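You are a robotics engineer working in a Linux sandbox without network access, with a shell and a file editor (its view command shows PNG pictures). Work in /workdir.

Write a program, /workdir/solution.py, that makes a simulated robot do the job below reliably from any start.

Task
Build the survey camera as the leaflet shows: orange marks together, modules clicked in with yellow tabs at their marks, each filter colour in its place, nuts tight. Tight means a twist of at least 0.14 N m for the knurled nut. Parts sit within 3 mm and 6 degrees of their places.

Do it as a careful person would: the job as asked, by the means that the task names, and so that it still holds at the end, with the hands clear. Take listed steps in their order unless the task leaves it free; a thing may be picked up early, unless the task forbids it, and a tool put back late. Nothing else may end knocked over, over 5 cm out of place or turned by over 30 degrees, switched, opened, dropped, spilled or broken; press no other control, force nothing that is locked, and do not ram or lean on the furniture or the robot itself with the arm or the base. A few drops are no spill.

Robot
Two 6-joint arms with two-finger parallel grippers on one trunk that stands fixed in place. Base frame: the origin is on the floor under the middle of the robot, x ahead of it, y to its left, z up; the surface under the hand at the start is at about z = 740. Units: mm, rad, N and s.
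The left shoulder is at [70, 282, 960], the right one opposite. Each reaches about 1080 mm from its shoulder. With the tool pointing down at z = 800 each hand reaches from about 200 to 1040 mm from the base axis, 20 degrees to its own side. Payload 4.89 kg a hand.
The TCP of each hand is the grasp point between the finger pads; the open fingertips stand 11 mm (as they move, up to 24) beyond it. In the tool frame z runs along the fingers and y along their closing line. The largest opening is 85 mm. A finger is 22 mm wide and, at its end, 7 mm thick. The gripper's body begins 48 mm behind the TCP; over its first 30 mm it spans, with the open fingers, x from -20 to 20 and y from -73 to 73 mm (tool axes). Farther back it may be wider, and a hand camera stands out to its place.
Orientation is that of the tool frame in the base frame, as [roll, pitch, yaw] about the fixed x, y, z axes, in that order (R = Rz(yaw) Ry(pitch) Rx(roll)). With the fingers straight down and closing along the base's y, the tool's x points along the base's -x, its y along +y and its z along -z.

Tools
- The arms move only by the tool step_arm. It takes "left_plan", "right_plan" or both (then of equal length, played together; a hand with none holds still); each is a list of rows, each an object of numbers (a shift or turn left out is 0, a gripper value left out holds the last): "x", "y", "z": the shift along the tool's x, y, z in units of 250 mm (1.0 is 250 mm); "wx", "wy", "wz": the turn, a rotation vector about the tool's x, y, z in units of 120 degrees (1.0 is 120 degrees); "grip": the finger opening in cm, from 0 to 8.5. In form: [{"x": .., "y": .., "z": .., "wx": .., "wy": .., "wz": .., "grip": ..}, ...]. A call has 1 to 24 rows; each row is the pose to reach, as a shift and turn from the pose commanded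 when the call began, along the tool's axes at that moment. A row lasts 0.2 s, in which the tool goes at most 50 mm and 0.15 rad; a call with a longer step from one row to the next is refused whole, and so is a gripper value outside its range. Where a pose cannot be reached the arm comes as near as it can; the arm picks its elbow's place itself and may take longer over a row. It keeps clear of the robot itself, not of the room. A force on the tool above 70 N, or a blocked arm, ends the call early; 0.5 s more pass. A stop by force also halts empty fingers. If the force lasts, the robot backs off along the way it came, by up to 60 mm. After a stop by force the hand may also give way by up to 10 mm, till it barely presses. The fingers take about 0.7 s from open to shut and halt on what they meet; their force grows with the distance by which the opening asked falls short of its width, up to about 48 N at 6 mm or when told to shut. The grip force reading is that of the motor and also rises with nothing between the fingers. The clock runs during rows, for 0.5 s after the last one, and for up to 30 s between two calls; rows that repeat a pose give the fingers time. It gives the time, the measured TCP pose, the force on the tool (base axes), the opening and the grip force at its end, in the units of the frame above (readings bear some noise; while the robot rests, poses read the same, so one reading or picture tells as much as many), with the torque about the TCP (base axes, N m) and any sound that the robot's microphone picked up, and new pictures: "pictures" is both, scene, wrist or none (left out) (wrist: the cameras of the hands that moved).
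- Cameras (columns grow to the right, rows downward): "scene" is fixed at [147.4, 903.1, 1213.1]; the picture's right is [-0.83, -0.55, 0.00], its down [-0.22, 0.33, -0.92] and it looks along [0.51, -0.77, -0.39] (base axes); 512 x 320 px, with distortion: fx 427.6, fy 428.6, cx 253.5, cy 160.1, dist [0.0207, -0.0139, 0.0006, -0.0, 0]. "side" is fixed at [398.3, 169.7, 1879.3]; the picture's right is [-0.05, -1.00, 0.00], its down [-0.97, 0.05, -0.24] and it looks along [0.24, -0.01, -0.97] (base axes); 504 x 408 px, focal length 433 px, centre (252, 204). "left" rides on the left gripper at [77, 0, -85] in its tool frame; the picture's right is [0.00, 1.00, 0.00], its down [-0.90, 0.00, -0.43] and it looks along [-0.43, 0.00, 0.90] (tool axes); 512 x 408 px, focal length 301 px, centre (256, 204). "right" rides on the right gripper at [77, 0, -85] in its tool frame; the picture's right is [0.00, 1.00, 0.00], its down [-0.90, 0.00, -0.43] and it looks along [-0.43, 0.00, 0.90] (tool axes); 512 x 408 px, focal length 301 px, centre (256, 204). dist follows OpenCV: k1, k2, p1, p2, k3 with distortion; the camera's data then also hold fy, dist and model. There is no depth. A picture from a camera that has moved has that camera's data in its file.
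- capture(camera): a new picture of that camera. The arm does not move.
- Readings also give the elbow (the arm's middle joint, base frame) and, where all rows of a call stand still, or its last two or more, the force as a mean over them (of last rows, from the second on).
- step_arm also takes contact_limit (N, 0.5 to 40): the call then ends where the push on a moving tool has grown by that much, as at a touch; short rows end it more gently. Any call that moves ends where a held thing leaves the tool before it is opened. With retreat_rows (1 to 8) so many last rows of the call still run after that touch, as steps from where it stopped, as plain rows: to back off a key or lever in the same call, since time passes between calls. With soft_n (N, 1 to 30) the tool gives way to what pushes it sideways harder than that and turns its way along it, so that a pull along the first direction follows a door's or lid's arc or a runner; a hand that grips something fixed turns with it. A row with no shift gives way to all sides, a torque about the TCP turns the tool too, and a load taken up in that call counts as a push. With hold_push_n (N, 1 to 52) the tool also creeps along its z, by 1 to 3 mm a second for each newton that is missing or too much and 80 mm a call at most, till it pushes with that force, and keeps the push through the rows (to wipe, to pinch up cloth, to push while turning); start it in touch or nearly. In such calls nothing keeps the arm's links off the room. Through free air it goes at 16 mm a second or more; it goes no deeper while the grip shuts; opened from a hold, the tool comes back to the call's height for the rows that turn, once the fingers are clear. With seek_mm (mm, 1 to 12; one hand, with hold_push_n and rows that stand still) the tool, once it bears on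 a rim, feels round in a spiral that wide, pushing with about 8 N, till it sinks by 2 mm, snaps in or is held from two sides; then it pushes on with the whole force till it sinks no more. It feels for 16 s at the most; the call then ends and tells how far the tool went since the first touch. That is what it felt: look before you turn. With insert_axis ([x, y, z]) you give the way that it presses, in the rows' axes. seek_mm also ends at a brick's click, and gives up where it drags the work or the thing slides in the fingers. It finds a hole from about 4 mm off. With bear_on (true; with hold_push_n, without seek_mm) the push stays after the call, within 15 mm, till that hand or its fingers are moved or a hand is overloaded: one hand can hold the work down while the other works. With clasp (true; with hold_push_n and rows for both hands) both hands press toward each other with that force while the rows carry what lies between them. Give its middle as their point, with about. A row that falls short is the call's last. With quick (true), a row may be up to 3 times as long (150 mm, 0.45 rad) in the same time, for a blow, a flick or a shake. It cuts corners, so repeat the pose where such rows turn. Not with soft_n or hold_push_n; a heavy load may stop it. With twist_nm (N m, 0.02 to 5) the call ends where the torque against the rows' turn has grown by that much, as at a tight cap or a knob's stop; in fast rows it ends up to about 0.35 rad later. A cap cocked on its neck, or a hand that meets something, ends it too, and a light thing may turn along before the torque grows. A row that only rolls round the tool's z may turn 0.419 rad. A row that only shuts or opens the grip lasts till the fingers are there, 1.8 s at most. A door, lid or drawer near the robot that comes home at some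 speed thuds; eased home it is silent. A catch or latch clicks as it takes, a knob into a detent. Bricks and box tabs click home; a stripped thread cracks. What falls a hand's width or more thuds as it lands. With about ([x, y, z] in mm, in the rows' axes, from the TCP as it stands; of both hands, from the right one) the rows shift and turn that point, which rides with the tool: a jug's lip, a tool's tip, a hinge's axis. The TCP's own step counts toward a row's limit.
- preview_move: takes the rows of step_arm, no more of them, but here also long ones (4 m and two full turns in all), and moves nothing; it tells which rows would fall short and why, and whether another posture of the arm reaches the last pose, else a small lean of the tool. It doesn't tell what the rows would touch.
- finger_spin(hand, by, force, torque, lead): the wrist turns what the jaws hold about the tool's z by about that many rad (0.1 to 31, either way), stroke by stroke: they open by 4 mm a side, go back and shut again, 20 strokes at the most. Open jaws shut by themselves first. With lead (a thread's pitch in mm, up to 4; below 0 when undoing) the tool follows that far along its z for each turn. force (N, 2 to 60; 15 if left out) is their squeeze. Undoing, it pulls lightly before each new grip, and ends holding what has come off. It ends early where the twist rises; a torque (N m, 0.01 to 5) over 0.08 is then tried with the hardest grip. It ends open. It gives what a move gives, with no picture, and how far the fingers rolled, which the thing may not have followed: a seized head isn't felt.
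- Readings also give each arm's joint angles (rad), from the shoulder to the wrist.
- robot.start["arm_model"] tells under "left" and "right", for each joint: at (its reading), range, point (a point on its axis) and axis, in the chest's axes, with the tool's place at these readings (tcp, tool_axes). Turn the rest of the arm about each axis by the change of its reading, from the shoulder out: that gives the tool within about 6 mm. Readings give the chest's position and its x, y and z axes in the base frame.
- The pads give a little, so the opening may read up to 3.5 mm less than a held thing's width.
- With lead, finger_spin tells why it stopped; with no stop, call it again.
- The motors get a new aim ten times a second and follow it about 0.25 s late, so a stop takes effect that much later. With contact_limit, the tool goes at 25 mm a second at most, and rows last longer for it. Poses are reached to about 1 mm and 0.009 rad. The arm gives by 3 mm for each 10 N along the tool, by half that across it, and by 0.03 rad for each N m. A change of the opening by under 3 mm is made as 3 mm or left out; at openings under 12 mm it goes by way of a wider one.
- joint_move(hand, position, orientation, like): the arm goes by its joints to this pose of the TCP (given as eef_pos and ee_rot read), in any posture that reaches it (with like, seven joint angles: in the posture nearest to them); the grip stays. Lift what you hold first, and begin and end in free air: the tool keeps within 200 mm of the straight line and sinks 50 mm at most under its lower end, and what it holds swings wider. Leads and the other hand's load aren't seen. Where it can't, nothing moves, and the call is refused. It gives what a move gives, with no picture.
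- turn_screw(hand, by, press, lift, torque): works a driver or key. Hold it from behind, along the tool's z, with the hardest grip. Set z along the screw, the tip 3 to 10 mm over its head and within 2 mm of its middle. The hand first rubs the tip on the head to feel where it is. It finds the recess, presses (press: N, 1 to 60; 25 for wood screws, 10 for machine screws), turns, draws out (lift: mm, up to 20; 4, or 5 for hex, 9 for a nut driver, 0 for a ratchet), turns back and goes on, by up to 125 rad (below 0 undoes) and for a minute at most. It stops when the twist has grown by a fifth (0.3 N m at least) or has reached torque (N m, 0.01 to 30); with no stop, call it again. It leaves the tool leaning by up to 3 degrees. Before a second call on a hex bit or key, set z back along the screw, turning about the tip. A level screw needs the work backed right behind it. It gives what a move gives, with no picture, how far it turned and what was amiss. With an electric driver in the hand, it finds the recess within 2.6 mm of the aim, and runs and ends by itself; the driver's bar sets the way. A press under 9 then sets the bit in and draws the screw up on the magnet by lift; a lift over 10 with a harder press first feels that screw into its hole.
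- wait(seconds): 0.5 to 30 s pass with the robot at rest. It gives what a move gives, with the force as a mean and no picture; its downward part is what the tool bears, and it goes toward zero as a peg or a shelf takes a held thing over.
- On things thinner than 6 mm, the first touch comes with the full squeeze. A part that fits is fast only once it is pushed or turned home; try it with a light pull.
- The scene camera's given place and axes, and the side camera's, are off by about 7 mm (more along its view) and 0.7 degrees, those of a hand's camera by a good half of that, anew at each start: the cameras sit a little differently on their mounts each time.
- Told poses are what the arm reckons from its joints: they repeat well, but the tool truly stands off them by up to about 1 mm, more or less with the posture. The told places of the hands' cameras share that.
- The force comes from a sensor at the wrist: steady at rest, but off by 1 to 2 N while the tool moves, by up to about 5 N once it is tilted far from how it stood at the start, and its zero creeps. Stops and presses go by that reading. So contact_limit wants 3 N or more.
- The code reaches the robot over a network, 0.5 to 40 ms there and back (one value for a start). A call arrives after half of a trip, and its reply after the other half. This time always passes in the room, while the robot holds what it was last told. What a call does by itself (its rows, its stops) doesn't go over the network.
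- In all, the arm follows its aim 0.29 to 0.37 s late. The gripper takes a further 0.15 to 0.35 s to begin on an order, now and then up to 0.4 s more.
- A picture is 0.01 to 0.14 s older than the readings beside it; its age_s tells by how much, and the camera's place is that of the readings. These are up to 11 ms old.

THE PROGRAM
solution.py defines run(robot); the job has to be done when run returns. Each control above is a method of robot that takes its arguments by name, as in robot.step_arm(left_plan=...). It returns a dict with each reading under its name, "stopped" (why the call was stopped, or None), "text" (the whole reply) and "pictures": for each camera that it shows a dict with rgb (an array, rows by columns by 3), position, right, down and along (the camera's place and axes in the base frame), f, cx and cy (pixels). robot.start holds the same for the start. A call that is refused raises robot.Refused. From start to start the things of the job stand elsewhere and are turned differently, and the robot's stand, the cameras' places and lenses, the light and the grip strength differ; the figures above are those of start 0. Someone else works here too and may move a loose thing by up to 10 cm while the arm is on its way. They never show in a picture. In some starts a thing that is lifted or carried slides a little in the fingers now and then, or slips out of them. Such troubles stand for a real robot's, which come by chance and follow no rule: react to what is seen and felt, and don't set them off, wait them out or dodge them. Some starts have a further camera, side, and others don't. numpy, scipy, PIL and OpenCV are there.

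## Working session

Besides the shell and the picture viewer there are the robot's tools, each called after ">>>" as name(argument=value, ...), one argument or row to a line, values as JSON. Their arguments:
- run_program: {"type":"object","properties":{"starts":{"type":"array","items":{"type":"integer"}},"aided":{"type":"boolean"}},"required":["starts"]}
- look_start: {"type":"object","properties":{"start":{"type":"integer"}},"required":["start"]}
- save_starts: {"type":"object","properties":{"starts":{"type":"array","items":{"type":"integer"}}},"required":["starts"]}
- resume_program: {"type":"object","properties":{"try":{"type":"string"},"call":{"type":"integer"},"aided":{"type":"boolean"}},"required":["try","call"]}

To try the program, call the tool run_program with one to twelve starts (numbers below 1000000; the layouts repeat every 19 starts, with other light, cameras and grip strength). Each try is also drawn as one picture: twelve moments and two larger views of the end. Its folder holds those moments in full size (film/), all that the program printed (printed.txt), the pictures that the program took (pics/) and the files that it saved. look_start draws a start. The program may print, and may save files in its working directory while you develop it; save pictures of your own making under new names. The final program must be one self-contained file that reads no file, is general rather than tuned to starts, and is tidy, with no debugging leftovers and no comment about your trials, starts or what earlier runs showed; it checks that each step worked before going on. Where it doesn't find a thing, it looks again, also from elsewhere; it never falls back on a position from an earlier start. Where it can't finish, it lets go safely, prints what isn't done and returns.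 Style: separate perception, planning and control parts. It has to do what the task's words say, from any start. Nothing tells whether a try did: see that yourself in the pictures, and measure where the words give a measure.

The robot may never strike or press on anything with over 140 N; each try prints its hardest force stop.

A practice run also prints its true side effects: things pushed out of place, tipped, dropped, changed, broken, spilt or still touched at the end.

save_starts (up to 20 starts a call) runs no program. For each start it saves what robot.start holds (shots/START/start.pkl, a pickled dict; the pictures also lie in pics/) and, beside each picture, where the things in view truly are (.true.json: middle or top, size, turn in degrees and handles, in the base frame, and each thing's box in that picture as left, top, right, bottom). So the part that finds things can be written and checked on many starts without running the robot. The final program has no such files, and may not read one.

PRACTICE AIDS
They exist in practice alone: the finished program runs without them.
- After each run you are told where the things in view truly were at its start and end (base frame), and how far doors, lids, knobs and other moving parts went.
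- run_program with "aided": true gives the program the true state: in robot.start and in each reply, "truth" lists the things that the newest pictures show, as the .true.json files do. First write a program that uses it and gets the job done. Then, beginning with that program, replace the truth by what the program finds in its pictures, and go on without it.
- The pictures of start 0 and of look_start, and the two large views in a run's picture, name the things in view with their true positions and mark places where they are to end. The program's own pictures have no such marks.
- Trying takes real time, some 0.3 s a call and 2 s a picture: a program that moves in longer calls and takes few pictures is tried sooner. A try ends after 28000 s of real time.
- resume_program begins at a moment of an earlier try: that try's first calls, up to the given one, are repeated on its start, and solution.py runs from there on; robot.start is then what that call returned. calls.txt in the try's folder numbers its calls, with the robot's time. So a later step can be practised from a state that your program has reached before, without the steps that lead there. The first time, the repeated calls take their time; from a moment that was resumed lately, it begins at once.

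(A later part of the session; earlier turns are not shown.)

```bash
cd /workdir; cat src/c_scene.py src/d_plan.py
```

```text
# ======================================================================================
# Perception: what is known of the bench and of everything on it
# ======================================================================================

STATION = 680.0    # the kit lies within this distance of the chassis


def agreed(sightings):
    """One part for each place that several sightings give, the surest first."""
    groups = []
    for part in sorted(sightings, key=lambda part: -part.score):
        group = next((g for g in groups if g[0].name == part.name and apart(g[0].pose, part.pose) < 15), None)
        groups.append([part]) if group is None else group.append(part)
    parts = []
    for group in sorted(groups, key=lambda g: -sum(part.score ** 4 for part in g)):
        marked = max(group, key=lambda part: part.mark * part.score)
        pose = flat_pose(*group[0].pose[:3, 3], yaw_of(marked.pose))
        if all(apart(pose, other.pose) > 15 for other in parts):
            parts.append(replace(marked, pose=pose, score=sum(part.score ** 4 for part in group)))
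    return parts


class Scene:
    """The assembly, the loose parts, the trays and the free bench."""

    def __init__(self):
        self.bench_z = BENCH_Z
        self.done = []
        self.assembly = None
        self.loose = []
        self.misses = []    # the places where taking a part has failed
        self.grid = Grid((350, -900), (1200, 900), 2.0)
        self.bench_room = self.tray_room = np.zeros(self.grid.shape, np.float32)
        self.fixtures = np.empty((0, 4))

    def wanted(self, kind):
        return sum(step.kind is kind for step in LEAFLET if step not in self.done)

    def long_parts(self):
        return [part for part in [self.assembly] + self.loose if part and part.kind.mark]

    def obstacles(self, without=()):
        """Everything that stands on the bench, as discs (x, y, radius, top)."""
        return np.vstack([self.fixtures] + [part.discs() for part in [self.assembly] + self.loose if part not in without])

    def _search(self, views, kind):
        known = [part for part in self.long_parts() if part.kind.name == kind.name]
        sightings = [fit_long_part(view, kind, part.pose) for view in views for part in known]
        if not any(sightings):
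            sightings = [find_long_part(view, kind, view.eye[:2] + (150, 0), np.array([220, 300]), self.bench_z)
                         for view in views]
        return agreed(filter(None, sightings))[:1]

    def read_long_parts(self, views):
        """Finds chassis, board and cover in views from high up. Tells whether the chassis showed."""
        chassis = self._search(views, assembly_kind(self.done))
        self.loose = [part for kind in (BOARD, COVER) if self.wanted(kind) for part in self._search(views, kind)]
        self.assembly = chassis[0] if chassis else self.assembly
        return bool(chassis)

    def read_all(self, views):
        """Builds the scene anew from views from high up. Tells whether the chassis showed."""
        if not self.read_long_parts(views):
            return False
        self.loose += agreed(part for view in views for part in find_small_parts(
            view, view.eye[:2] + (150, 0), np.array([300, 450]), self.bench_z, self.long_parts()))
        self._map_ground(views)
        self.loose = [part for part in self.loose if self.belongs(part)]
        return True

    def belongs(self, part):
        """Whether a part is of this kit, and not of the next station."""
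        cell = self.grid.cell(part.place)
        on_tray = part.pose[2, 3] > self.bench_z + TRAY_FLOOR / 2
        return apart(part.pose, self.assembly.pose) < STATION and (self.tray_room if on_tray else self.bench_room)[cell] > 0

    def update(self, view, centre, span):
        """Takes in what a near view shows of the small parts round the centre, and tells them."""
        seen = []
        for part in find_small_parts(view, centre, span, self.bench_z, self.long_parts()):
            if self.belongs(part):
                old = [other for other in self.loose if not other.kind.mark and apart(other.pose, part.pose) < 12]
                self.loose = [other for other in self.loose if other not in old] + [part]
                seen.append(part)
        self.loose = [part for part in self.loose if part.kind.mark or part in seen or not is_gone(view, part)]
        return seen

    def refind(self, view, part, span):
        """A part as a near view shows it, where it was or near by; None if it doesn't show."""
        if part.kind.mark:
            seen = refind_long_part(view, part, self.bench_z)
        else:
            others = [other for other in self.loose if other is not part]
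            seen = [new for new in self.update(view, part.place, span)
                    if new.name == part.name and all(apart(new.pose, other.pose) > 10 for other in others)]
            seen = min(seen, key=lambda new: apart(new.pose, part.pose), default=None)
        return seen and self.swap(part, seen)

    def swap(self, old, new):
        """Puts a new sighting of a part in the place of the old one."""
        if old is self.assembly:
            self.assembly = new
        else:
            self.loose = [part for part in self.loose if part not in (old, new)] + [new]
        return new

    def forget(self, part):
        self.loose = [other for other in self.loose if other is not part]

    def ground_z(self, place):
        return self.bench_z + (TRAY_FLOOR if self.tray_room[self.grid.cell(place)] > 0 else 0.0)

    def _footprint(self, part, margin):
        mask = np.zeros(self.grid.shape, np.uint8)
        outline = np.column_stack(self.grid.cell(hull_of(part.kind, part.pose, 0.0, margin))[::-1])
        return cv2.fillConvexPoly(mask, cv2.convexHull(outline.astype(np.int32)), 1) > 0

    def _map_ground(self, views):
        bench, tray = np.zeros((2,) + self.grid.shape, bool)
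        for view in views:
            (low, low_seen), (high, high_seen) = (self.grid.pixels(view, self.bench_z + z) for z in (0, TRAY_RIM))
            bench |= low_seen & (view.sample(low, view.bench) > 0.5)
            tray |= low_seen & high_seen & (view.sample(low, view.tray) * view.sample(high, view.tray) > 0.5)
        for part in [self.assembly] + self.loose:
            if part.pose[2, 3] < self.bench_z + TRAY_FLOOR / 2:
                bench |= self._footprint(part, 5.0)
                tray &= ~self._footprint(part, 3.0)
        own, any_tray, rims = self._map_trays(views, tray)
        bench = ndimage.binary_closing(bench | any_tray, iterations=6)
        self.bench_room, self.tray_room = (ndimage.distance_transform_edt(mask) * self.grid.step
                                           for mask in (bench & ~any_tray, own))
        self.fixtures = np.vstack(rims + [self._backdrop(bench)])

    def _map_trays(self, views, tray):
        """The masks of this station's trays and of all trays, and the rims as discs."""
        own, every = np.zeros((2,) + self.grid.shape, np.uint8)
        rims = []
        labels, count = ndimage.label(ndimage.binary_closing(ndimage.binary_opening(tray), iterations=3))
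        for label in np.flatnonzero(np.bincount(labels.ravel())[1:] * self.grid.step ** 2 > 8000) + 1:
            box = centre, size, degrees = cv2.minAreaRect(np.argwhere(labels == label).astype(np.float32))
            corners = np.round(cv2.boxPoints(box)[:, ::-1]).astype(np.int32)
            cv2.fillConvexPoly(every, corners, 1)
            pose = flat_pose(*self.grid.place(centre), self.bench_z, np.radians(degrees))
            if abs(pose[1, 3] - self.assembly.pose[1, 3]) < STATION - 200:
                cv2.fillConvexPoly(own, corners, 1)
                rims += [self._wall(views, pose @ flat_pose(0, 0, 0, k * np.pi / 2), *np.roll(size, k) * self.grid.step)
                         for k in range(4)]
        return own > 0, every > 0, rims

    @staticmethod
    def _wall(views, tray_pose, across, length):
        pose = tray_pose @ flat_pose(across / 2, 0)
        fit = fit_pose(views, wall_edges(length), pose, (5, 0, 0, 0, 0, 0.02), (7, 4, 2))
        along = np.arange(1 - length / 2, length / 2, 3.0)
        tops = apply(fit.pose if fit.score > 0.4 else pose, [(-4.0, y, TRAY_RIM) for y in along])
        return np.c_[tops[:, :2], np.full(len(tops), 4.3), tops[:, 2]]

    def _backdrop(self, ground):
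        """What hides the bench behind the chassis (the leaflet), taken to lean back steeply."""
        depth = ndimage.distance_transform_edt(~ground) * self.grid.step
        cells = np.argwhere((depth > 4) & (depth < 100) & (np.indices(depth.shape) % 6 == 0).all(axis=0))
        places = self.grid.place(cells)
        offset = places - self.assembly.place
        rows = np.c_[places, np.full(len(cells), 7.0), self.bench_z + 5 + 1.9 * depth[tuple(cells.T)]]
        return rows[(offset[:, 0] > 50) & (np.abs(offset[:, 1]) < 400)]


def is_gone(view, part):
    """Whether the view shows bare ground where a small part stood."""
    points = ring(part.pose, 4.0, part.kind.face, 12)
    return bool(view.shows(view.project(points)).all()) and sum(ground_round(view, points)) > 0.9 and (
        part.kind is not CUP or sum(ground_round(view, ring(part.pose, 4.0, part.kind.height, 12))) > 0.9)

# ======================================================================================
# Planning: what the arms reach, and the ways there
# ======================================================================================

LEFT, RIGHT = 1, -1
SHOULDER = np.array([60.0, 420.0, 960.0])    # of the left arm, on its upright axis
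WRIST_OFFSET = 133.0                         # from the plane of the arm's links, toward the other arm
STRETCH_LIMIT = 811.0                        # from shoulder to wrist; the arm is straight at 817
UPRIGHT_REACH = 895.0                        # from the shoulder's axis, with the fingers straight down
WRIST_RANGE = np.radians(160)
HOVER = 62.0                                 # parts are looked at and carried from this much higher


def blend(a, b, share):
    return make_pose(a[:3, 3] + share * (b[:3, 3] - a[:3, 3]), a[:3, :3] @ turn(share * rotvec_between(a, b)))


def straight(a, b, step=45.0):
    """The poses from a (left out) to b."""
    count = max(np.linalg.norm(b[:3, 3] - a[:3, 3]) / step, np.linalg.norm(rotvec_between(a, b)) / 0.125)
    count = int(np.ceil(count - 1e-6))
    return [blend(a, b, (k + 1) / count) for k in range(count)]


def wrist_of(side, tool):
    """Where the tool's axis meets the wrist, from the shoulder."""
    return apply(tool, (0, 0, -242.0)) - SHOULDER * (1, side, 1)


def azimuth(side, tool):
    """The direction of the arm's links; at this heading the wrist is in the middle of its range."""
    x, y, _ = wrist_of(side, tool)
    return np.arctan2(y, x) + side * np.arcsin(WRIST_OFFSET / max(np.hypot(x, y), 200))


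def stretch(side, tool):
    """How far the arm has to span from shoulder to wrist for this tool pose."""
    across = np.r_[direction(azimuth(side, tool) + np.pi / 2), 0]
    wrist, last_link = wrist_of(side, tool), np.cross(tool[:3, 2], across)
    return float(np.linalg.norm(wrist - (wrist @ across) * across - 100 * last_link / np.linalg.norm(last_link)))


def wrist_turn(side, tool):
    return wrap(heading_of(tool) - azimuth(side, tool))


def overreach(side, places):
    """How far these places lie beyond an upright tool's reach."""
    return np.maximum(np.linalg.norm(places - SHOULDER[:2] * (1, side), axis=-1) - UPRIGHT_REACH, 0)


@functools.lru_cache(maxsize=None)
def tool_points(gap):
    """Points that fill the fingers and mark out the camera and the wrist, in the tool's frame."""
    sections = np.array(finger_sections(gap))
    sections = np.vstack([sections, (sections[1:] + sections[:-1]) / 2])
    fingers = [(x, side * y, z) for half, inner, outer, z in sections for side in (-1, 1)
               for x in np.linspace(-half, half, 7) for y in np.linspace(inner, outer, 4)]
    camera = apply(CAMERA_ON_TOOL, list(itertools.product((-30, 0, 30), (-25, 0, 25), (0, -35))))
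    return np.vstack([fingers, camera] + [ring(np.eye(4), 55, z, 12) for z in (-110, -190, -270)])


def clearance(points, obstacles, enough=25.0):
    """How far the points stay from the discs, beside or above them."""
    low, high = points.min(axis=0) - enough - 16, points.max(axis=0) + enough + 16
    near = obstacles[np.all((obstacles[:, :2] > low[:2]) & (obstacles[:, :2] < high[:2]), axis=1)
                     & (obstacles[:, 3] > low[2] + 16)]
    points = points[points[:, 2] < near[:, 3].max(initial=0) + enough]
    beside = cdist(points[:, :2], near[:, :2]) - near[:, 2]
    return float(np.maximum(beside, points[:, 2:] - near[:, 3]).min(initial=enough))


def sweep(side, a, b, step):
    """The poses from a (left out) to b, turning the way that the wrist allows."""
    start, end = (azimuth(side, tool) + wrist_turn(side, tool) for tool in (a, b))
    a_plain, b_plain = (make_pose(tool[:3, 3], turn(-UP * heading) @ tool[:3, :3])
                        for tool, heading in ((a, start), (b, end)))
    spin = abs(end - start) + np.linalg.norm(rotvec_between(a_plain, b_plain))
    count = int(np.ceil(max(1, np.linalg.norm(b[:3, 3] - a[:3, 3]) / step, spin / 0.12)))
    poses = []
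    for share in np.arange(1, count + 1) / count:
        plain = blend(a_plain, b_plain, share)
        poses.append(make_pose(plain[:3, 3], turn(UP * (start + share * (end - start))) @ plain[:3, :3]))
    return poses


def route(scene, side, start, end, points, step):
    """The way over everything on the bench, for a tool with these points riding on it."""
    def over(tool):
        return raised(tool, max(0.0, scene.bench_z + HOVER - 2 - apply(tool, points)[:, 2].min()))

    def drawn_back(tool):
        for _ in range(30):
            if stretch(side, tool) < STRETCH_LIMIT and clearance(apply(tool, points), scene.fixtures) > 8:
                break
            tool = shifted(tool, np.r_[-4 * direction(azimuth(side, tool)), 0])
        return tool

    across = [drawn_back(over(tool)) for tool in sweep(side, over(start), over(end), 0.9 * step)[:-1]]
    corners = [start, over(start), *across, over(end), end]
    return [pose for a, b in zip(corners, corners[1:]) for pose in straight(a, b, step)] + [end]


def viewpoint(side, point, distance, heading=0.0, tilt=0.0, aside=0.0):
    """A tool pose from which the camera sees the point, aside mm off the picture's middle.
    The tool leans as far as it takes to reach."""
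    x, y, _ = point - SHOULDER * (1, side, 1)
    axis = np.array([y, -x, 0]) / np.hypot(x, y)
    for lean in np.radians(np.arange(0, 41, 4)):
        tool = make_pose(rotation=turn(axis * lean)) @ tool_pose((0, 0, 0), heading, tilt)
        tool = shifted(tool, point - apply(tool @ CAMERA_ON_TOOL, (aside, 0, distance)))
        if stretch(side, tool) < STRETCH_LIMIT - 15:
            break
    return tool


# ======================================================================================
# Planning: how to take a part, and where to put it
# ======================================================================================

YAWS = np.radians(np.arange(0, 360, 15))
TILTS = np.radians([0, 6, -6, 12, -12, 18, -18, 24, -24])
DRAG_EFFORT = 20.0
SPIN_START = np.radians(75)    # of the wrist, which leaves room for the strokes that run a nut down


@dataclass(frozen=True)
class Stance:
    """A part's pose with the fingers round it, how wide they may open there, and what that costs."""
    pose: np.ndarray
    gap: float
    cost: float


@dataclass(frozen=True)
class Move:
    """One hand takes a part and leaves it elsewhere. hold is the tool's pose in the part's frame;
    step is the step of the leaflet that this does, if any."""
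    side: int
    part: Part
    grip: Grip
    hold: np.ndarray
    pick: Stance
    place: Stance
    cost: float
    step: Step = None


def hold_of(grip, heading, tilt):
    tips = (grip.x, grip.y, grip.tips + 11 * abs(np.sin(tilt)))
    return tool_pose(tips, heading, tilt) @ make_pose((grip.aside, 0, -tip_reach(grip.width)))


def turned_round(pose):
    return [pose @ flat_pose(0, 0, 0, yaw) for yaw in YAWS]


def best_stance(side, poses, grip, hold, obstacles, wrist=0.0):
    """The best of these poses of a part for the hand to hold it in, or None."""
    best = None
    for pose in poses:
        tool = pose @ hold
        span, twist = stretch(side, raised(tool, HOVER)), wrist_turn(side, tool)
        if span > STRETCH_LIMIT or abs(twist) > WRIST_RANGE:
            continue
        for room, strain in ((13.0, 0.0), (7.0, 12.0)):
            gap = max(grip.width + room, 15.0)
            cost = strain + 5 * abs(twist - wrist) + 0.5 * max(span - 790, 0)
            if best is None or cost < best.cost:
                free = clearance(apply(tool, tool_points(gap)), obstacles)
                cost += 8 * max(6 - free, 0)
                if free > 1.0 and (best is None or cost < best.cost):
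                    best = Stance(pose, gap, cost)
    return best


def plan_move(scene, part, targets, step=None):
    """The best way to take a part to one of the target poses, or None."""
    obstacles = scene.obstacles(without=[part])
    sources = turned_round(part.pose) if part.kind.round else [part.pose]
    seated = step.kind if step else None
    best = None
    grips = [grip for grip in part.kind.grips if not (step and grip.makeshift)]
    for tilt, side, grip in itertools.product(TILTS[:{NUT: 1, MODULE: 5}.get(seated)], (LEFT, RIGHT), grips):
        base = 200 * abs(tilt) + grip.drawback
        headings = [0.0] if part.kind.round else YAWS if grip.heading is None else grip.heading + np.array([0, np.pi])
        for heading in headings:
            if best and best.cost <= base:
                break
            hold = hold_of(grip, heading, tilt)
            pick = best_stance(side, sources, grip, hold, obstacles)
            place = pick and best_stance(side, targets, grip, hold, obstacles, SPIN_START * (seated is NUT))
            if place and (best is None or base + pick.cost + place.cost < best.cost):
                best = Move(side, part, grip, hold, pick, place, base + pick.cost + place.cost, step)
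    return best


def amended(scene, move, part):
    """The move, for its part as seen anew; None if that asks for a new plan."""
    yaw = yaw_of(move.pick.pose if part.kind.round else part.pose)
    pose = flat_pose(*part.pose[:3, 3], yaw)
    alike = apart(pose, move.pick.pose) < 10 and abs(yaw_between(pose, move.pick.pose)) < 0.35
    pick = alike and best_stance(move.side, [pose], move.grip, move.hold, scene.obstacles(without=[part]))
    return replace(move, part=part, pick=pick) if pick else None


def next_steps(scene):
    """The steps that may come next: those left of the leaflet's first unfinished kind."""
    left = [step for step in LEAFLET if step not in scene.done]
    return [step for step in left if step.kind is left[0].kind]


def parts_for(scene, step):
    return [part for part in scene.loose if part.kind is step.kind and part.colour == step.colour]


def plan_fitting(scene, busy_side):
    """The best move that does a next step, or None."""
    moves = []
    for step in next_steps(scene):
        seat = step.seat(scene.assembly.pose)
        moves += [plan_move(scene, part, turned_round(seat) if step.kind.round else [seat], step=step)
                  for part in parts_for(scene, step)]
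        if any(moves) and not step.colour:
            break

    def cost(move):
        misses = sum(np.linalg.norm(place - move.part.place) < 12 for place in scene.misses)
        return move.cost + 10 * (move.side != busy_side) + 60 * misses

    return min(filter(None, moves), key=cost, default=None)


def free_places(scene, part, keep_out=None):
    """Poses on open bench or tray for a part; near ones, and those that both arms reach, first."""
    places = scene.grid.points(0.0)[::7, ::7, :2].reshape(-1, 2)
    room = np.maximum(scene.bench_room, scene.tray_room)[::7, ::7].ravel()
    keep = (room > part.kind.radius + 14) & (np.linalg.norm(places - scene.assembly.place, axis=1) < STATION - 200)
    places, obstacles = places[keep], scene.obstacles(without=[part])
    obstacles = obstacles if keep_out is None else np.vstack([obstacles, keep_out])
    room = np.min(cdist(places, obstacles[:, :2]) - obstacles[:, 2], axis=1) - part.kind.radius
    costs = (np.linalg.norm(places - part.place, axis=1) + 8 * np.maximum(30 - room, 0)
             + 4 * (overreach(LEFT, places + (15, 0)) + overreach(RIGHT, places + (15, 0))))
    return [flat_pose(*places[k], scene.ground_z(places[k]), yaw_of(part.pose)) for k in np.argsort(costs) if room[k] > 8]


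def plan_relocation(scene, part, keep_out=None, least=0.0):
    """A move that takes a part to a free place at least so far off, or None."""
    places = [pose for pose in free_places(scene, part, keep_out) if apart(pose, part.pose) >= least]
    for pose in places[:120:10]:
        move = plan_move(scene, part, turned_round(pose))
        if move:
            return move
    return None


def resting_places(scene, move):
    """Where the part of a move that failed can be put down: where it came from, or elsewhere."""
    obstacles = scene.obstacles()
    if clearance(hull_of(move.part.kind, move.pick.pose, 0.0), obstacles) > 0:
        yield move.pick
    for pose in free_places(scene, move.part)[:300:15]:
        stance = best_stance(move.side, turned_round(pose), move.grip, move.hold, obstacles)
        if stance:
            yield stance


def plan_easing(scene):
    """A move that eases the next step: it brings its part nearer, or takes a neighbour away."""
    parts = [part for step in next_steps(scene) for part in parts_for(scene, step)]
    neighbours = [other for part in parts for other in scene.loose
                  if not other.kind.mark and 0 < apart(part.pose, other.pose) < part.kind.radius + 45]
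    return next(filter(None, (plan_relocation(scene, part, least=40.0) for part in parts + neighbours)), None)


def awkwardness(scene, pose):
    """How badly the arms reach the seats that are left, with the chassis at this pose."""
    left = [step for step in LEAFLET if step not in scene.done]
    seats = apply(pose, [(step.x, step.y, 0) for step in left])[:, :2]
    beyond = np.array([overreach(LEFT, seats), overreach(RIGHT, seats)])
    by_both = beyond.max(axis=0) * [step.kind is not NUT for step in left]
    return float(np.sum(5 * beyond.min(axis=0) + 4 * (by_both > 0) + 0.1 * by_both))


def plan_drag(scene):
    """A move that slides the assembly to where the arms reach it better, or that first clears
    a small part out of its way; None if it is best left where it is."""
    start = scene.assembly.pose
    outline = rectangle(166, 106, 10, 8, 2)[0]
    outline = np.c_[outline, np.zeros(len(outline))]
    small = [part for part in scene.loose if not part.kind.mark]
    fixed = scene.obstacles(without=small + [scene.assembly])

    def room_of(pose):
        points = apply(pose, outline)
        return min(scene.bench_room[scene.grid.cell(points)].min() + 2, clearance(points, fixed))

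    best_cost, best = awkwardness(scene, start), None
    if best_cost < DRAG_EFFORT:
        return None
    targets = [flat_pose(*start[:3, 3] + (dx, dy, 0), yaw_of(start) + np.radians(degrees))
               for dx in range(0, -301, -10) for dy in range(-100, 101, 10) for degrees in (0, -12, 12, -24, 24)]
    efforts = [DRAG_EFFORT + 0.1 * apart(start, pose) + 25 * abs(rotvec_between(start, pose)[2]) + awkwardness(scene, pose)
               for pose in targets]
    least_room = min(room_of(start), 8.0) - 1
    for index in np.argsort(efforts):
        if efforts[index] >= best_cost:
            break
        way = straight(start, targets[index], 12.0)
        if not way or any(room_of(pose) < least_room for pose in way[::-1]):
            continue
        swept = np.vstack([replace(scene.assembly, pose=pose).discs() for pose in way])
        in_the_way = [part for part in small if clearance(part.pose[None, :3, 3], swept, 50.0) < part.kind.radius + 8]
        cost = efforts[index] + 12 * len(in_the_way) + max(20 - room_of(way[-1]), 0)
        if cost < best_cost:
            move = (plan_relocation(scene, in_the_way[0], swept) if in_the_way
                    else plan_move(scene, scene.assembly, [targets[index]]))
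            if move:
                best_cost, best = cost, move
    return best
```

```bash
cd /workdir; cat src/f_control.py src/g_job.py; for f in dev/mk.sh dev/rec.py dev/dbg.py dev/r1.py dev/lib.py dev/an.py dev/t9.py; do echo "### $f"; cat $f; done
```

```text
# ======================================================================================
# Control: one arm with its gripper and camera
# ======================================================================================


class Setback(Exception):
    """Something didn't go as planned; it may be tried again."""


class Lost(Setback):
    """A part has to be searched for."""


class Blocked(Setback):
    """A place is taken."""


class Hand:
    """Moves one tool through poses of the base frame. aim is the pose last commanded; load is the
    part in the fingers, with its pose in the tool's frame."""

    def __init__(self, robot, name):
        self.robot, self.name = robot, name
        self.side = LEFT if name == 'left' else RIGHT
        self.reply = robot.start
        self.aim = self.pose
        self.mount = np.eye(4)
        self.load = None
        self.heard = ''

    def reading(self, key):
        return self.reply[f'{self.name}_{key}']

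    @property
    def pose(self):
        return make_pose(self.reading('eef_pos'), Rotation.from_euler('xyz', self.reading('ee_rot')).as_matrix())

    @property
    def gap(self):
        return float(self.reading('finger_gap'))

    @property
    def twist(self):
        """The torque against a turn about the tool's z."""
        return float(-self.pose[:3, 2] @ self.reading('moment'))

    @property
    def load_z(self):
        return (self.pose @ self.load.pose)[2, 3]

    def look(self):
        return View(self.robot.capture(camera=self.name)['pictures'][self.name], self.gap, self.mount)

    def _rows(self, poses, gap):
        rows = []
        for pose in poses:
            shift = apply(inverse(self.aim), pose[:3, 3]) / 250
            spin = rotvec_between(self.aim, pose) / np.radians(120)
            rows.append(dict(zip(('x', 'y', 'z', 'wx', 'wy', 'wz'), map(float, (*shift, *spin)))))
            if gap is not None:
                rows[-1]['grip'] = float(np.clip(gap, 0, 85)) / 10
        return rows

    def _take_in(self, reply, aim=None):
        self.reply = reply
        self.heard += str(reply.get('heard', ''))
        astray = aim is None or reply['stopped'] or np.linalg.norm(aim[:3, 3] - self.pose[:3, 3]) > 3
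        self.aim = self.pose if astray else aim
        return reply['stopped']

    def follow(self, poses, gap=None, **options):
        """Plays one row for each pose. Tells why the arm stopped early, or None."""
        for first in range(0, len(poses), 24):
            batch = poses[first:first + 24]
            reply = self.robot.step_arm(**{self.name + '_plan': self._rows(batch, gap)}, **options)
            if self._take_in(reply, None if 'hold_push_n' in options else batch[-1]):
                return reply['stopped']
        return None

    def glide(self, target, step=45.0, **options):
        return self.follow(straight(self.aim, target, step) + [target], **options)

    def set_gap(self, gap):
        return self.follow([self.aim], gap)

    def align(self, target, tolerance=0.3):
        """Corrects the aim till the fingertips truly stand as at target."""
        tips = (0, 0, 28.0)
        for _ in range(4):
            miss = apply(target, tips) - apply(self.pose, tips)
            spin = rotvec_between(self.pose, target)
            if np.linalg.norm(miss[:2]) < tolerance and abs(miss[2]) < 0.8 and np.linalg.norm(spin) < 0.008:
                break
            self.follow([shifted(self.aim, 0.7 * miss) @ make_pose(rotation=turn(0.5 * spin))] * 2)

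    def sink(self, z, step, limit):
        """Goes straight down till the TCP is at z. Tells whether it touched something first."""
        return bool(self.glide(raised(self.aim, z - self.pose[2, 3]), step, contact_limit=limit))

    def rise(self, height=HOVER):
        return self.glide(raised(self.aim, height), 15.0)

    def press(self, force, **options):
        """Pushes straight down."""
        down = [float(value) for value in -self.aim[2, :3]]
        leaning = {'insert_axis': down} if down[2] < 0.999 else {}
        return self.follow([self.aim] * 3, hold_push_n=force, **leaning, **options)

    def spin(self, angle):
        """Runs the nut in the fingers along its thread. Tells how far they rolled, and why they stopped."""
        stopped = self._take_in(self.robot.finger_spin(
            hand=self.name, by=angle, force=15, torque=0.07, lead=float(np.sign(angle) * THREAD_PITCH)))
        return abs(float(self.reply.get('fingers rolled', 0.0))), stopped


# ======================================================================================
# Control: looking, and moving parts about
# ======================================================================================

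PARKED = np.array([450.0, 480.0, 1000.0])    # the left hand; the right one mirrors it
SURVEY = [(600, 150), (780, 150), (780, 450), (600, 450)]
SURVEY_Z = 1055.0
# Viewpoints on a part: the camera's distance, heading and tilt (degrees), and how far aside it looks.
CALIBRATION = [(230, 0, 0, 0), (190, 55, 0, -55), (240, 35, 28, 40), (240, -35, 28, -40), (280, -55, 0, 90)]
SECOND_LOOKS = [(240, 0, 0, 0), (330, 35, 0, 130), (330, -35, 0, -130), (220, 0, 25, 0)]


class Handler:
    """Works with one hand at a time while the other is parked."""

    def __init__(self, robot):
        self.hands = {LEFT: Hand(robot, 'left'), RIGHT: Hand(robot, 'right')}
        self.hand = self.hands[RIGHT]
        self.scene = Scene()
        self.move = None    # the move that last took hold of a part

    def use(self, side):
        if side != self.hand.side:
            self.park()
            self.hand = self.hands[side]

    def park(self):
        self.travel(tool_pose(PARKED * (1, self.hand.side, 1), 0.0))

    def travel(self, target, gap=None):
        hand = self.hand
        points = tool_points(round(max(hand.gap, gap or 0)))
        if hand.load:
            points = np.vstack([points, hull_of(hand.load.kind, hand.load.pose)])
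        stopped = hand.follow(route(self.scene, hand.side, hand.aim, target, points, 28.0 if hand.load else 45.0), gap)
        self.check_load()
        if stopped:
            raise Setback(f'the {hand.name} arm stopped on its way: {stopped}')

    def check_load(self):
        hand = self.hand
        if hand.load and hand.gap < 3.0:
            name, hand.load = hand.load.name, None
            raise Lost(f'the {name} slipped from the fingers')

    def look(self):
        view = self.hand.look()
        if self.hand.load:
            view.paint(view.hidden, hull_of(self.hand.load.kind, view.tool @ self.hand.load.pose, margin=2.5))
        return view

    def look_at(self, part, distance, heading, tilt, aside):
        point = part.pose[:3, 3] + UP * part.kind.face
        self.travel(viewpoint(self.hand.side, point, distance, np.radians(heading), np.radians(tilt), aside),
                    None if self.hand.load else 85.0)
        return self.look()

    def survey(self, shift=(0, 0)):
        """Pictures of the whole bench from high up, for each hand."""
        views = {}
        for side in (-self.hand.side, self.hand.side):
            self.use(side)
            views[side] = []
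            for x, y in SURVEY:
                self.travel(tool_pose((x + shift[0], side * (y + shift[1]), SURVEY_Z), 0.0), 85.0)
                views[side].append(self.look())
        return views

    def read_scene(self, views):
        for side, hand in self.hands.items():
            for view in views[side]:
                view.set_mount(hand.mount)
        if not self.scene.read_all(views[LEFT] + views[RIGHT]):
            raise Lost('the chassis was not found')
        self.sight(self.scene.assembly, here=False)

    def calibrate(self, side):
        """Finds how a hand's camera sits, from views round a long part. Tells the bench's height."""
        self.use(side)
        for part in sorted(self.scene.long_parts(), key=lambda part: -side * part.place[1]):
            views = [self.look_at(part, *stand) for stand in CALIBRATION]
            seen = {view: find_long_part(view, part.kind, part.place, 25, BENCH_Z, LEVEL) for view in views}
            views = [view for view in views if seen[view]]
            if len(views) >= 4:
                mount, fit = fit_mount(views, part.kind.edges, [seen[view].pose for view in views], np.eye(4))
                if fit.score > 0.5:
                    self.hand.mount = mount
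                    return fit.pose[2, 3] - TRAY_FLOOR * (fit.pose[2, 3] > BENCH_Z + TRAY_FLOOR / 2)
        raise Setback(f'the {self.hand.name} camera could not be calibrated')

    def views_of(self, part, here=True):
        """Pictures of a part: from where the hand stands if here, then from other viewpoints."""
        if here:
            yield self.look()
        for stand in SECOND_LOOKS:
            yield self.look_at(part, *stand)

    def sight(self, part, here=True):
        """Finds a part anew, and looks till its way round is beyond doubt."""
        for count, view in enumerate(self.views_of(part, here)):
            seen = self.scene.refind(view, part, 135 if count else 70)
            if seen and (seen.kind.mark is None or seen.mark > PLAIN_MARK):
                return seen
            part = seen or part
        self.scene.forget(part)
        raise Lost(f'the {part.name} is not where it was')

    def grip(self, move):
        """Looks at the part from over it and closes the fingers on it. Gives the move as amended."""
        self.use(move.side)
        hand, name = self.hand, move.part.name
        self.travel(raised(move.pick.pose @ move.hold, HOVER), move.pick.gap)
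        part = self.sight(move.part)
        move = amended(self.scene, move, part)
        if move is None or (part.kind is MODULE and move.step and part.mark < PLAIN_TAB):
            raise Setback(f'the {name} lies otherwise than planned')
        tool = move.pick.pose @ move.hold
        self.travel(raised(tool, HOVER), move.pick.gap)
        hand.align(raised(tool, HOVER), 0.6)
        self.scene.misses.append(part.place)
        if hand.sink(tool[2, 3], 5.0, 6.0):
            raise Setback(f'the fingers met something on their way down to the {name}')
        hand.align(tool, 0.8)
        miss = apply(inverse(hand.pose) @ tool, (0, 0, 24.0)) - (0, 0, 24.0)
        hand.set_gap(0.0)
        if not max(move.grip.width - 4.0, 1.0) < hand.gap < move.grip.width + 2.5:
            hand.set_gap(move.pick.gap)
            raise Setback(f'the fingers did not close on the {name}')
        self.scene.misses.pop()
        hand.load = replace(part, pose=shifted(inverse(move.hold), miss * (1, 0, 1)))
        self.move = move
        return move

    def take(self, move):
        move = self.grip(move)
        self.scene.forget(move.part)
        self.hand.look()
        self.hand.rise()
        self.check_load()
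        return move

    def release(self, gap):
        self.hand.set_gap(gap)
        self.hand.load = None
        self.hand.rise()

    def set_down(self, stance):
        """Stands the part in the fingers on the bench or a tray."""
        hand, part = self.hand, self.hand.load
        tool = stance.pose @ inverse(part.pose)
        self.travel(raised(tool, HOVER))
        if not hand.sink(tool[2, 3] + 6, 5.0, 6.0):
            hand.sink(tool[2, 3] - 6, 2.0, 4.0)
        self.check_load()
        if hand.load_z > stance.pose[2, 3] + 8:
            raise Blocked(f'the place for the {part.name} is not free')
        self.release(stance.gap)
        self.scene.loose.append(replace(part, pose=stance.pose))

    def relocate(self, move):
        self.set_down(self.take(move).place)

    def drag(self, move):
        """Slides the assembly over the bench."""
        move = self.grip(move)
        hand = self.hand
        stopped = hand.glide(raised(move.place.pose @ move.hold, 0.5), 5.0, contact_limit=10.0)
        pose = hand.pose @ hand.load.pose
        self.release(move.place.gap)
        self.scene.assembly = replace(move.part, pose=flat_pose(*pose[:2, 3], self.scene.bench_z, yaw_of(pose)))
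        self.sight(self.scene.assembly, here=False)
        if stopped:
            raise Setback('the chassis met something on its way')


# ======================================================================================
# Control: the job
# ======================================================================================

CLICK_FORCES = (25.0, 38.0, 50.0)
PATIENCE = 20          # moves and recoveries for one step
# How far over its seat a part stands once it is in its socket or on its thread, before it goes home.
ENTERED = {MODULE: (-2.0, 3.9), NUT: (2.5, 7.0)}
TIGHT = 0.14           # N m
TIGHTENING = 0.22


class Builder(Handler):
    """Follows the leaflet."""

    def begin(self):
        views = self.survey()
        if not self.scene.read_long_parts(views[LEFT] + views[RIGHT]):
            raise Setback('the chassis was not found')
        self.scene.bench_z = float(np.mean([self.calibrate(side) for side in (self.hand.side, -self.hand.side)]))
        self.read_scene(views)

    def advance(self):
        """Does the next step of the leaflet, or what makes way for it."""
        scene = self.scene
        move = plan_drag(scene) if not scene.done else None
        move = move or plan_fitting(scene, self.hand.side) or plan_drag(scene) or plan_easing(scene)
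        if move is None:
            raise Lost(f'no {next_steps(scene)[0].kind.name} can be brought to its place')
        if move.step:
            self.fit(move)
        elif move.part is scene.assembly:
            self.drag(move)
        else:
            self.relocate(move)

    def fit(self, move):
        """Takes a part to its seat. The assembly is sighted from over the seat: past a small part
        in the fingers, or before a long one is fetched."""
        scene, step = self.scene, move.step
        seat = inverse(scene.assembly.pose) @ move.place.pose
        over_seat = raised(move.place.pose @ move.hold, HOVER)
        self.use(move.side)
        if step.kind.mark:
            self.travel(viewpoint(move.side, move.place.pose[:3, 3], 215, heading_of(over_seat)), 85.0)
            self.sight(scene.assembly)
        move = self.take(move)
        if not step.kind.mark:
            self.travel(over_seat)
            self.sight(scene.assembly)
        seat = scene.assembly.pose @ seat
        if not best_stance(move.side, [seat], move.grip, move.hold, scene.obstacles()):
            raise Setback('the chassis lies otherwise than planned')
        self.insert(step, seat)
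        if step.kind is NUT:
            self.run_down(step, seat)
            self.tighten(step)
        self.release(move.place.gap)
        self.confirm(step)

    def insert(self, step, seat):
        hand = self.hand
        tool = seat @ inverse(hand.load.pose)
        self.travel(raised(tool, HOVER))
        hand.align(raised(tool, HOVER), 0.6)
        if hand.sink(tool[2, 3] + step.kind.entry + 3, 5.0, 6.0):
            raise Setback(f'the {step.name} met something on its way down')
        hand.align(raised(tool, step.kind.entry + 3))
        low, high = ENTERED.get(step.kind, (-2.5, 2.0))
        if not hand.sink(tool[2, 3] + low - 3, 2.0, 4.0):
            raise Setback(f'the {step.name} found nothing to stand on')
        for seek in ({}, {'seek_mm': 4}):
            hand.press(6.0 if step.kind is NUT and not seek else 10.0, **seek)
            self.check_load()
            if low < hand.load_z - seat[2, 3] < high and (step.kind is not MODULE or self.click()):
                return
            if hand.load_z - seat[2, 3] < low:
                break
            hand.press(4.0)
        raise Setback(f'the {step.name} did not go in')

    def click(self):
        self.hand.heard = ''
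        for force in CLICK_FORCES:
            self.hand.press(force)
            if 'snap' in self.hand.heard:
                return True
        return False

    def run_down(self, step, seat):
        hand, rolled, stopped = self.hand, 0.0, None
        start = hand.pose
        while not stopped and rolled < 60:
            angle, stopped = hand.spin(20.0)
            rolled += max(angle, 1.0)
            hand.follow(sweep(hand.side, hand.aim, make_pose(hand.aim[:3, 3], start[:3, :3]), 10.0))

    def tighten(self, step):
        hand = self.hand
        for push in (18.0, 26.0, 34.0):
            hand.set_gap(0.0)
            hand.press(push)
            start, slack = hand.pose, hand.twist
            hand.follow([hand.aim @ flat_pose(0, 0, 0, 0.03 * k) for k in range(1, 25)], twist_nm=TIGHTENING)
            if hand.twist - slack > TIGHT + 0.04:
                return
            hand.set_gap(26.0)
            hand.glide(make_pose(hand.aim[:3, 3], start[:3, :3]))
        raise Setback(f'the {step.name} did not come tight')

    def confirm(self, step):
        """Ticks a step off once a picture shows it done."""
        assembly = replace(self.scene.assembly, kind=assembly_kind(self.scene.done + [step]))
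        for view in self.views_of(assembly):
            seen = refind_long_part(view, assembly, self.scene.bench_z)
            if seen and shows_fitted(view, step, seen.pose):
                self.scene.done.append(step)
                self.scene.assembly = seen
                return
        raise Lost(f'the {step.name} does not show in its place')

    def put_back(self):
        """Gets the hand up and empty."""
        hand = self.hand
        if hand.pose[2, 3] < self.scene.bench_z + 100:
            hand.rise()
        self.check_load()
        if hand.load:
            for stance in itertools.islice(resting_places(self.scene, self.move), 4):
                with contextlib.suppress(Blocked):
                    return self.set_down(stance)
            raise Setback(f'the {hand.load.name} could not be put down')

    def recover(self, setback, count):
        touched = self.hand.load is not None
        self.put_back()
        if isinstance(setback, Lost):
            self.read_scene(self.survey(45 * direction(2.4 * count)))
        elif touched:
            self.sight(self.scene.assembly, here=False)

    def build(self):
        """Works till the leaflet is through, or till a step has failed too often."""
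        self.begin()
        setback, turns = None, 0
        while len(self.scene.done) < len(LEAFLET) and turns < PATIENCE:
            done = len(self.scene.done)
            try:
                self.recover(setback, turns) if setback else self.advance()
                setback = None
            except Setback as new:
                print(new)
                setback = new
            turns = 0 if len(self.scene.done) > done else turns + 1
        self.park()
### dev/mk.sh
#!/bin/bash
# usage: mk.sh extra-files...
cd /workdir; cat src/[a-y]_*.py dev/rec.py "$@" > solution.py; python3 -m py_compile solution.py
### dev/rec.py

# ---- development recorder (never part of the final file) ----
import pickle as _pickle, traceback as _tb
class _Rec:
    def __init__(s,robot):
        s._r=robot;s.start=robot.start;s.Refused=robot.Refused;s.n=0
        s._f=open('log.pkl','wb');s._save('start',{},robot.start)
    def _save(s,name,kw,d):
        e=dict(d)
        if e.get('pictures'): e['pictures']={k:{**p,'rgb':cv2.imencode('.png',np.ascontiguousarray(p['rgb']))[1]} for k,p in e['pictures'].items()}
        _pickle.dump((name,kw,e),s._f);s._f.flush()
    def __getattr__(s,name):
        f=getattr(s._r,name)
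        def call(**kw):
            try: d=f(**kw)
            except s.Refused as x:
                s._save(name,kw,{'refused':str(x)});raise
            s.n+=1;s._save(name,kw,d);return d
        return call
def sp(m): return np.r_[m[:3,3],np.degrees(yaw_of(m)),np.degrees(lean_of(m))].round(2)
def show(m): return np.r_[m[:3,3],Rotation.from_matrix(m[:3,:3]).as_rotvec()*1000].round(2)
np.set_printoptions(suppress=True,linewidth=200)
### dev/dbg.py

# ---- development tracing ----
_tf=open('trace.txt','w');_print=print
def _log(*a,**k): _print(*a,file=_tf,flush=True)
def print(*a): _log('!!',*a);_print(*a)
def _trace(cls,name,before=None,after=None):
    f=getattr(cls,name)
    def g(self,*a,**k):
        h=getattr(self,'hand',self)
        if before: _log(f'#{h.robot.n} t{h.reply["clock"]:.0f}',name,before(self,*a,**k),flush=True)
        r=f(self,*a,**k);h=getattr(self,'hand',self)
        if after: _log(f'#{h.robot.n}  ',name,'->',after(self,r,*a,**k),flush=True)
        return r
    setattr(cls,name,g)
def _mv(s,m): return f"{'L' if m.side>0 else 'R'} {m.part.name} {sp(m.pick.pose)[:4]} -> {m.step.name if m.step else sp(m.place.pose)[:4]} cost {m.cost:.0f} tilt {np.degrees(np.arccos(-m.hold[2,2])):.0f} w{m.grip.width} gaps {m.pick.gap} {m.place.gap}"
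for _n in ('fit','drag','relocate'): _trace(Builder,_n,_mv)
_trace(Builder,'sight',None,lambda s,r,p,**k:f'{r.name} {sp(r.pose)[:4]} d{apart(r.pose,p.pose):.1f} s{r.score:.2f} m{r.mark:.2f}')
_trace(Builder,'calibrate',None,lambda s,r,side:f'{show(s.hand.mount)} z {r:.2f}')
_trace(Builder,'begin',None,lambda s,r:[(p.name[:3],*p.place.round().astype(int).tolist()) for p in s.scene.loose])
_trace(Builder,'grip',None,lambda s,r,m:f'gap {s.hand.gap}')
def _st(s,r,*a,**k): return f"{a} {k} z {s.load_z if s.load else 0:.1f} F {s.reading('force')} M {s.reading('moment')} gap {s.gap} {s.reply.get('heard','')} {r}"
for _n in ('press','spin'): _trace(Hand,_n,None,_st)
_trace(Builder,'insert',lambda s,st,seat:f'seat z {seat[2,3]:.1f}')
_trace(Builder,'confirm',lambda s,st:'',lambda s,r,st:f'{sp(s.scene.assembly.pose)} s{s.scene.assembly.score:.2f}')
_trace(Builder,'tighten',None,lambda s,r,*a:_st(s.hand,s.hand.reply['stopped']))
### dev/r1.py
def run(robot):
    b=Builder(_Rec(robot))
    try: b.build()
    except Exception: print(_tb.format_exc()[-700:])
    print('DONE',len(b.scene.done),b.hand.reply['clock'])
### dev/lib.py
import glob,pickle,sys,os
for _f in sorted(glob.glob('/workdir/src/[a-y]_*.py')): exec(compile(open(_f).read(),_f,'exec'))
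from mont import mont
from ld import load
def overlay(view,items,scale=3,hidden=None,crop=True,gamma=.7,pad=10):
    im=cv2.resize((255*(view.rgb[...,::-1]/255.)**gamma).astype('u1'),None,fx=scale,fy=scale,interpolation=cv2.INTER_CUBIC);A=[]
    h=view.hidden if hidden is None else hidden
    cs,_=cv2.findContours(cv2.resize(h,None,fx=scale,fy=scale,interpolation=cv2.INTER_NEAREST),cv2.RETR_LIST,cv2.CHAIN_APPROX_SIMPLE);cv2.drawContours(im,cs,-1,(255,128,0),1)
    for edges,pose in items:
        m=match_edges(view,edges,pose,2,hidden);ok=m.found&(abs(m.misfit(pose))<.8)
        for u,o in zip(view.project(apply(pose,m.points)),ok):
            cv2.circle(im,tuple(((u+.5)*scale).astype(int).tolist()),1,(0,255,0) if o else (0,0,255),-1);A.append(u)
    if crop and A:
        lo=np.maximum((np.min(A,0)-pad)*scale,0).astype(int);hi=((np.max(A,0)+pad)*scale).astype(int);im=im[lo[1]:hi[1],lo[0]:hi[0]]
    return im
def show(m): return np.r_[m[:3,3],Rotation.from_matrix(m[:3,:3]).as_rotvec()*1000].round(2)
def sp(m): return np.r_[m[:3,3],np.degrees(yaw_of(m)),np.degrees(lean_of(m))].round(2)
np.set_printoptions(suppress=True,linewidth=200)
def folder(run):
    a,_,b=str(run).partition('_');return glob.glob(f'/workdir/runs/{int(a):03d}_start{b or "*"}')[0]
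def log(run):
    f=open(folder(run)+'/log.pkl','rb');out=[]
    while True:
        try: n,kw,d=pickle.load(f)
        except EOFError: return out
        if d.get('pictures'): d['pictures']={k:{**p,'rgb':cv2.imdecode(p['rgb'],1)} for k,p in d['pictures'].items()}
        out.append((n,kw,d))
def shots(run):
    "call number -> (hand, picture, gap)"
    out={};gap={}
    for i,(n,kw,d) in enumerate(log(run)):
        for h in('left','right'):
            if h+'_finger_gap' in d: gap[h]=d[h+'_finger_gap']
        if n!='start':
            for k,p in (d.get('pictures') or {}).items(): out[i]=(k,p,gap.get(k))
    return out
def gam(p,g=.6): return (255*(p['rgb'][...,::-1]/255.)**g).astype('u1')
### dev/an.py
from lib import *
import re
NM={'chassis':'camera chassis','board':'sensor board','cover':'camera cover','module':'sensor module','filter cup':'filter cup','nut':'knurled nut'}
def trace(run):
    f=folder(run);p=f+'/trace.txt'
    return open(p if os.path.exists(p) else f+'/printed.txt').read().split('\n')
def errors(run,L=None):
    L=L or log(run);out=[]
    for l in trace(run):
        m=re.match(r'#(\d+) +sight -> (.*?) \[(.*?)\] d\S+ s(\S+)',l)
        if not m: continue
        i=int(m[1]);name=[v for k,v in NM.items() if k in m[2]][0];x=np.array(m[3].split(),float)
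        T=[t for t in L[i][2].get('truth') or [] if t['name']==name]
        if not T: continue
        t=min(T,key=lambda t:np.linalg.norm(x[:2]-t['centre'][:2]));e=x[:2]-t['centre'][:2]
        if np.linalg.norm(e)<10: out.append((i,L[i][1]['camera'][0],m[2].split()[-1],*e.round(1),round(float(np.degrees(wrap(np.radians(x[3]-t['yaw'])))),1),float(m[4])))
    return out
if __name__=='__main__':
  for r in sys.argv[1:]:
    print(r,' | '.join('%d%s %s %.1f %.1f y%.0f s%.2f'%e for e in errors(r) if e[2] in('chassis','board','cover','module')))
### dev/t9.py
from an import *
# offline check of confirm() on the pictures taken after each release in an earlier run
r='12_21';L=log(r);S=shots(r);tr=trace(r);M={}
for l,h in zip([l for l in tr if 'calibrate' in l],('right','left')):
    x=np.array(re.search(r'\[(.*)\]',l)[1].split(),float);M[h]=nudge(np.r_[x[:3],x[3:]/1000])
done=[];cur=None;A=None
for l in tr:
    m=re.match(r'#(\d+) +sight -> chassis \[(.*?)\]',l)
    if m: x=np.array(m[2].split(),float);A=flat_pose(*x[:3],np.radians(x[3]))
    if 'insert' in l: ins=cur
    m=re.match(r'#(\d+) t\d+ (fit|relocate).*-> (.*) cost',l)
    if m:
        if 'ins' in dir() and ins and ins not in done:
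            h,p,g=S[int(m[1])];v=View(p,g,M[h]);a=Part(assembly_kind(done+[ins]),A);s=refind_long_part(v,a,740.8);q=fit_small_part(v,ins.kind,ins.seat(s.pose)) if s and not ins.kind.mark else None
            print(m[1],ins.name,s and (sp(s.pose),round(s.score,2),shows_fitted(v,ins,s.pose)),q and (round(q.score,2),sp(inverse(ins.seat(s.pose))@q.pose)));done.append(ins)
        cur=next((st for st in LEAFLET if st.name==m[3]),None)
```

View /workdir/start0/pics/000_side.png

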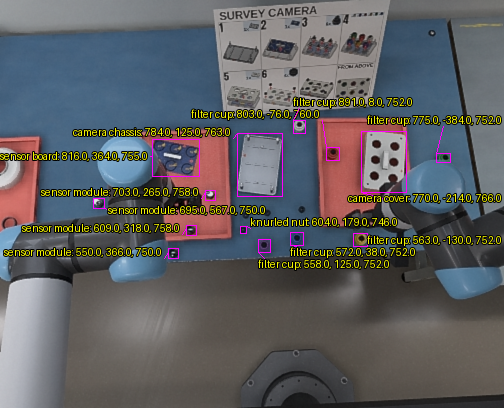

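```bash
cd /workdir/dev; python3 t9.py; ls ../runs/012_start21; ls ../v | tail -30; cat mont.py sh.py
```

```text
139 board at (0, 0) (array([809.74,  -9.88, 740.84,  82.03,   0.  ]), 0.81, True) None
160 module at (-46, 25) (array([809.67,  -9.52, 740.84,  82.05,   0.  ]), 0.81, False) None
187 module at (0, 25) (array([810.57, -10.49, 740.84,  81.79,   0.  ]), 0.78, False) None
220 module at (46, 25) (array([811.83, -11.48, 740.84,  81.46,   0.  ]), 0.77, True) (0.63, array([-1.1 ,  0.1 ,  0.  ,  4.57,  0.  ]))
249 module at (-46, -25) (array([811.66, -10.54, 740.84,  81.83,   0.  ]), 0.91, False) None
287 module at (0, -25) (array([811.91, -10.67, 740.84,  81.78,   0.  ]), 0.86, True) (0.64, array([-1.28,  0.11,  0.  ,  6.98,  0.  ]))
323 module at (46, -25) (array([812.49, -10.57, 740.84,  81.26,   0.  ]), 0.88, False) None
341 purple filter cup at (46, -25) (array([812.35, -10.61, 740.84,  81.22,   0.  ]), 0.79, True) (0.83, array([-0.31, -0.62,  0.  , -0.  ,  0.  ]))
365 green filter cup at (-46, 25) (array([811.79, -10.38, 740.84,  81.29,   0.  ]), 0.91, True) (0.9, array([0.1 , 0.35, 0.  , 0.  , 0.  ]))
383 blue filter cup at (-46, -25) (array([811.85, -10.72, 740.84,  81.31,   0.  ]), 0.8, True) (0.9, array([0.18, 0.44, 0.  , 0.  , 0.  ]))
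402 white filter cup at (46, 25) (array([811.87, -10.7 , 740.84,  81.13,   0.  ]), 0.85, True) (0.96, array([ 1.23,  0.05,  0.  , -0.  ,  0.  ]))
423 red filter cup at (0, 25) (array([811.58, -10.37, 740.84,  81.43,   0.  ]), 0.85, True) (0.8, array([ 0.77, -0.31,  0.  ,  0.  ,  0.  ]))
441 yellow filter cup at (0, -25) (array([811.12, -10.13, 740.84,  81.26,   0.  ]), 0.84, True) (0.89, array([ 0.76, -0.79,  0.  ,  0.  ,  0.  ]))
calls.txt
film
film.png
log.pkl
pics
printed.txt
solution.py
a.png
b.png
c.png
d.png
import sys,cv2,numpy as np
def mont(files,out,cols=3,scale=1.0,labels=None):
    ims=[cv2.imread(f) if isinstance(f,str) else f for f in files]
    ims=[cv2.resize(i,None,fx=scale,fy=scale,interpolation=cv2.INTER_CUBIC if scale>1 else cv2.INTER_AREA) for i in ims]
    h=max(i.shape[0] for i in ims);w=max(i.shape[1] for i in ims)
    rows=(len(ims)+cols-1)//cols
    M=np.zeros((rows*h,cols*w,3),np.uint8)
    for k,i in enumerate(ims):
        r,c=divmod(k,cols);M[r*h:r*h+i.shape[0],c*w:c*w+i.shape[1]]=i
        if labels: cv2.putText(M,str(labels[k]),(c*w+3,r*h+14),0,0.5,(0,255,255),1)
    cv2.imwrite(out,M)
if __name__=='__main__':
    import os
    fs=sys.argv[4:]
    mont(fs,sys.argv[1],int(sys.argv[2]),float(sys.argv[3]),[f[-28:] for f in fs])
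from lib import *
# sh.py run cols scale [calls...]  (env CROP=l,t,r,b)
S=shots(sys.argv[1]);ks=[int(k) for k in sys.argv[4:]] or list(S)
c=[int(x) for x in os.environ.get('CROP','0,0,512,408').split(',')]
mont([gam(S[k][1],float(os.environ.get('G',.7)))[c[1]:c[3],c[0]:c[2]] for k in ks],'/workdir/v/a.png',int(sys.argv[2]),float(sys.argv[3]),ks);print(list(S))
```

```bash
cd /workdir/dev; CROP=100,60,412,340 python3 sh.py 12_21 3 1.6 160 187 220 249 287 323 >/dev/null
```

```text
(no output)
```

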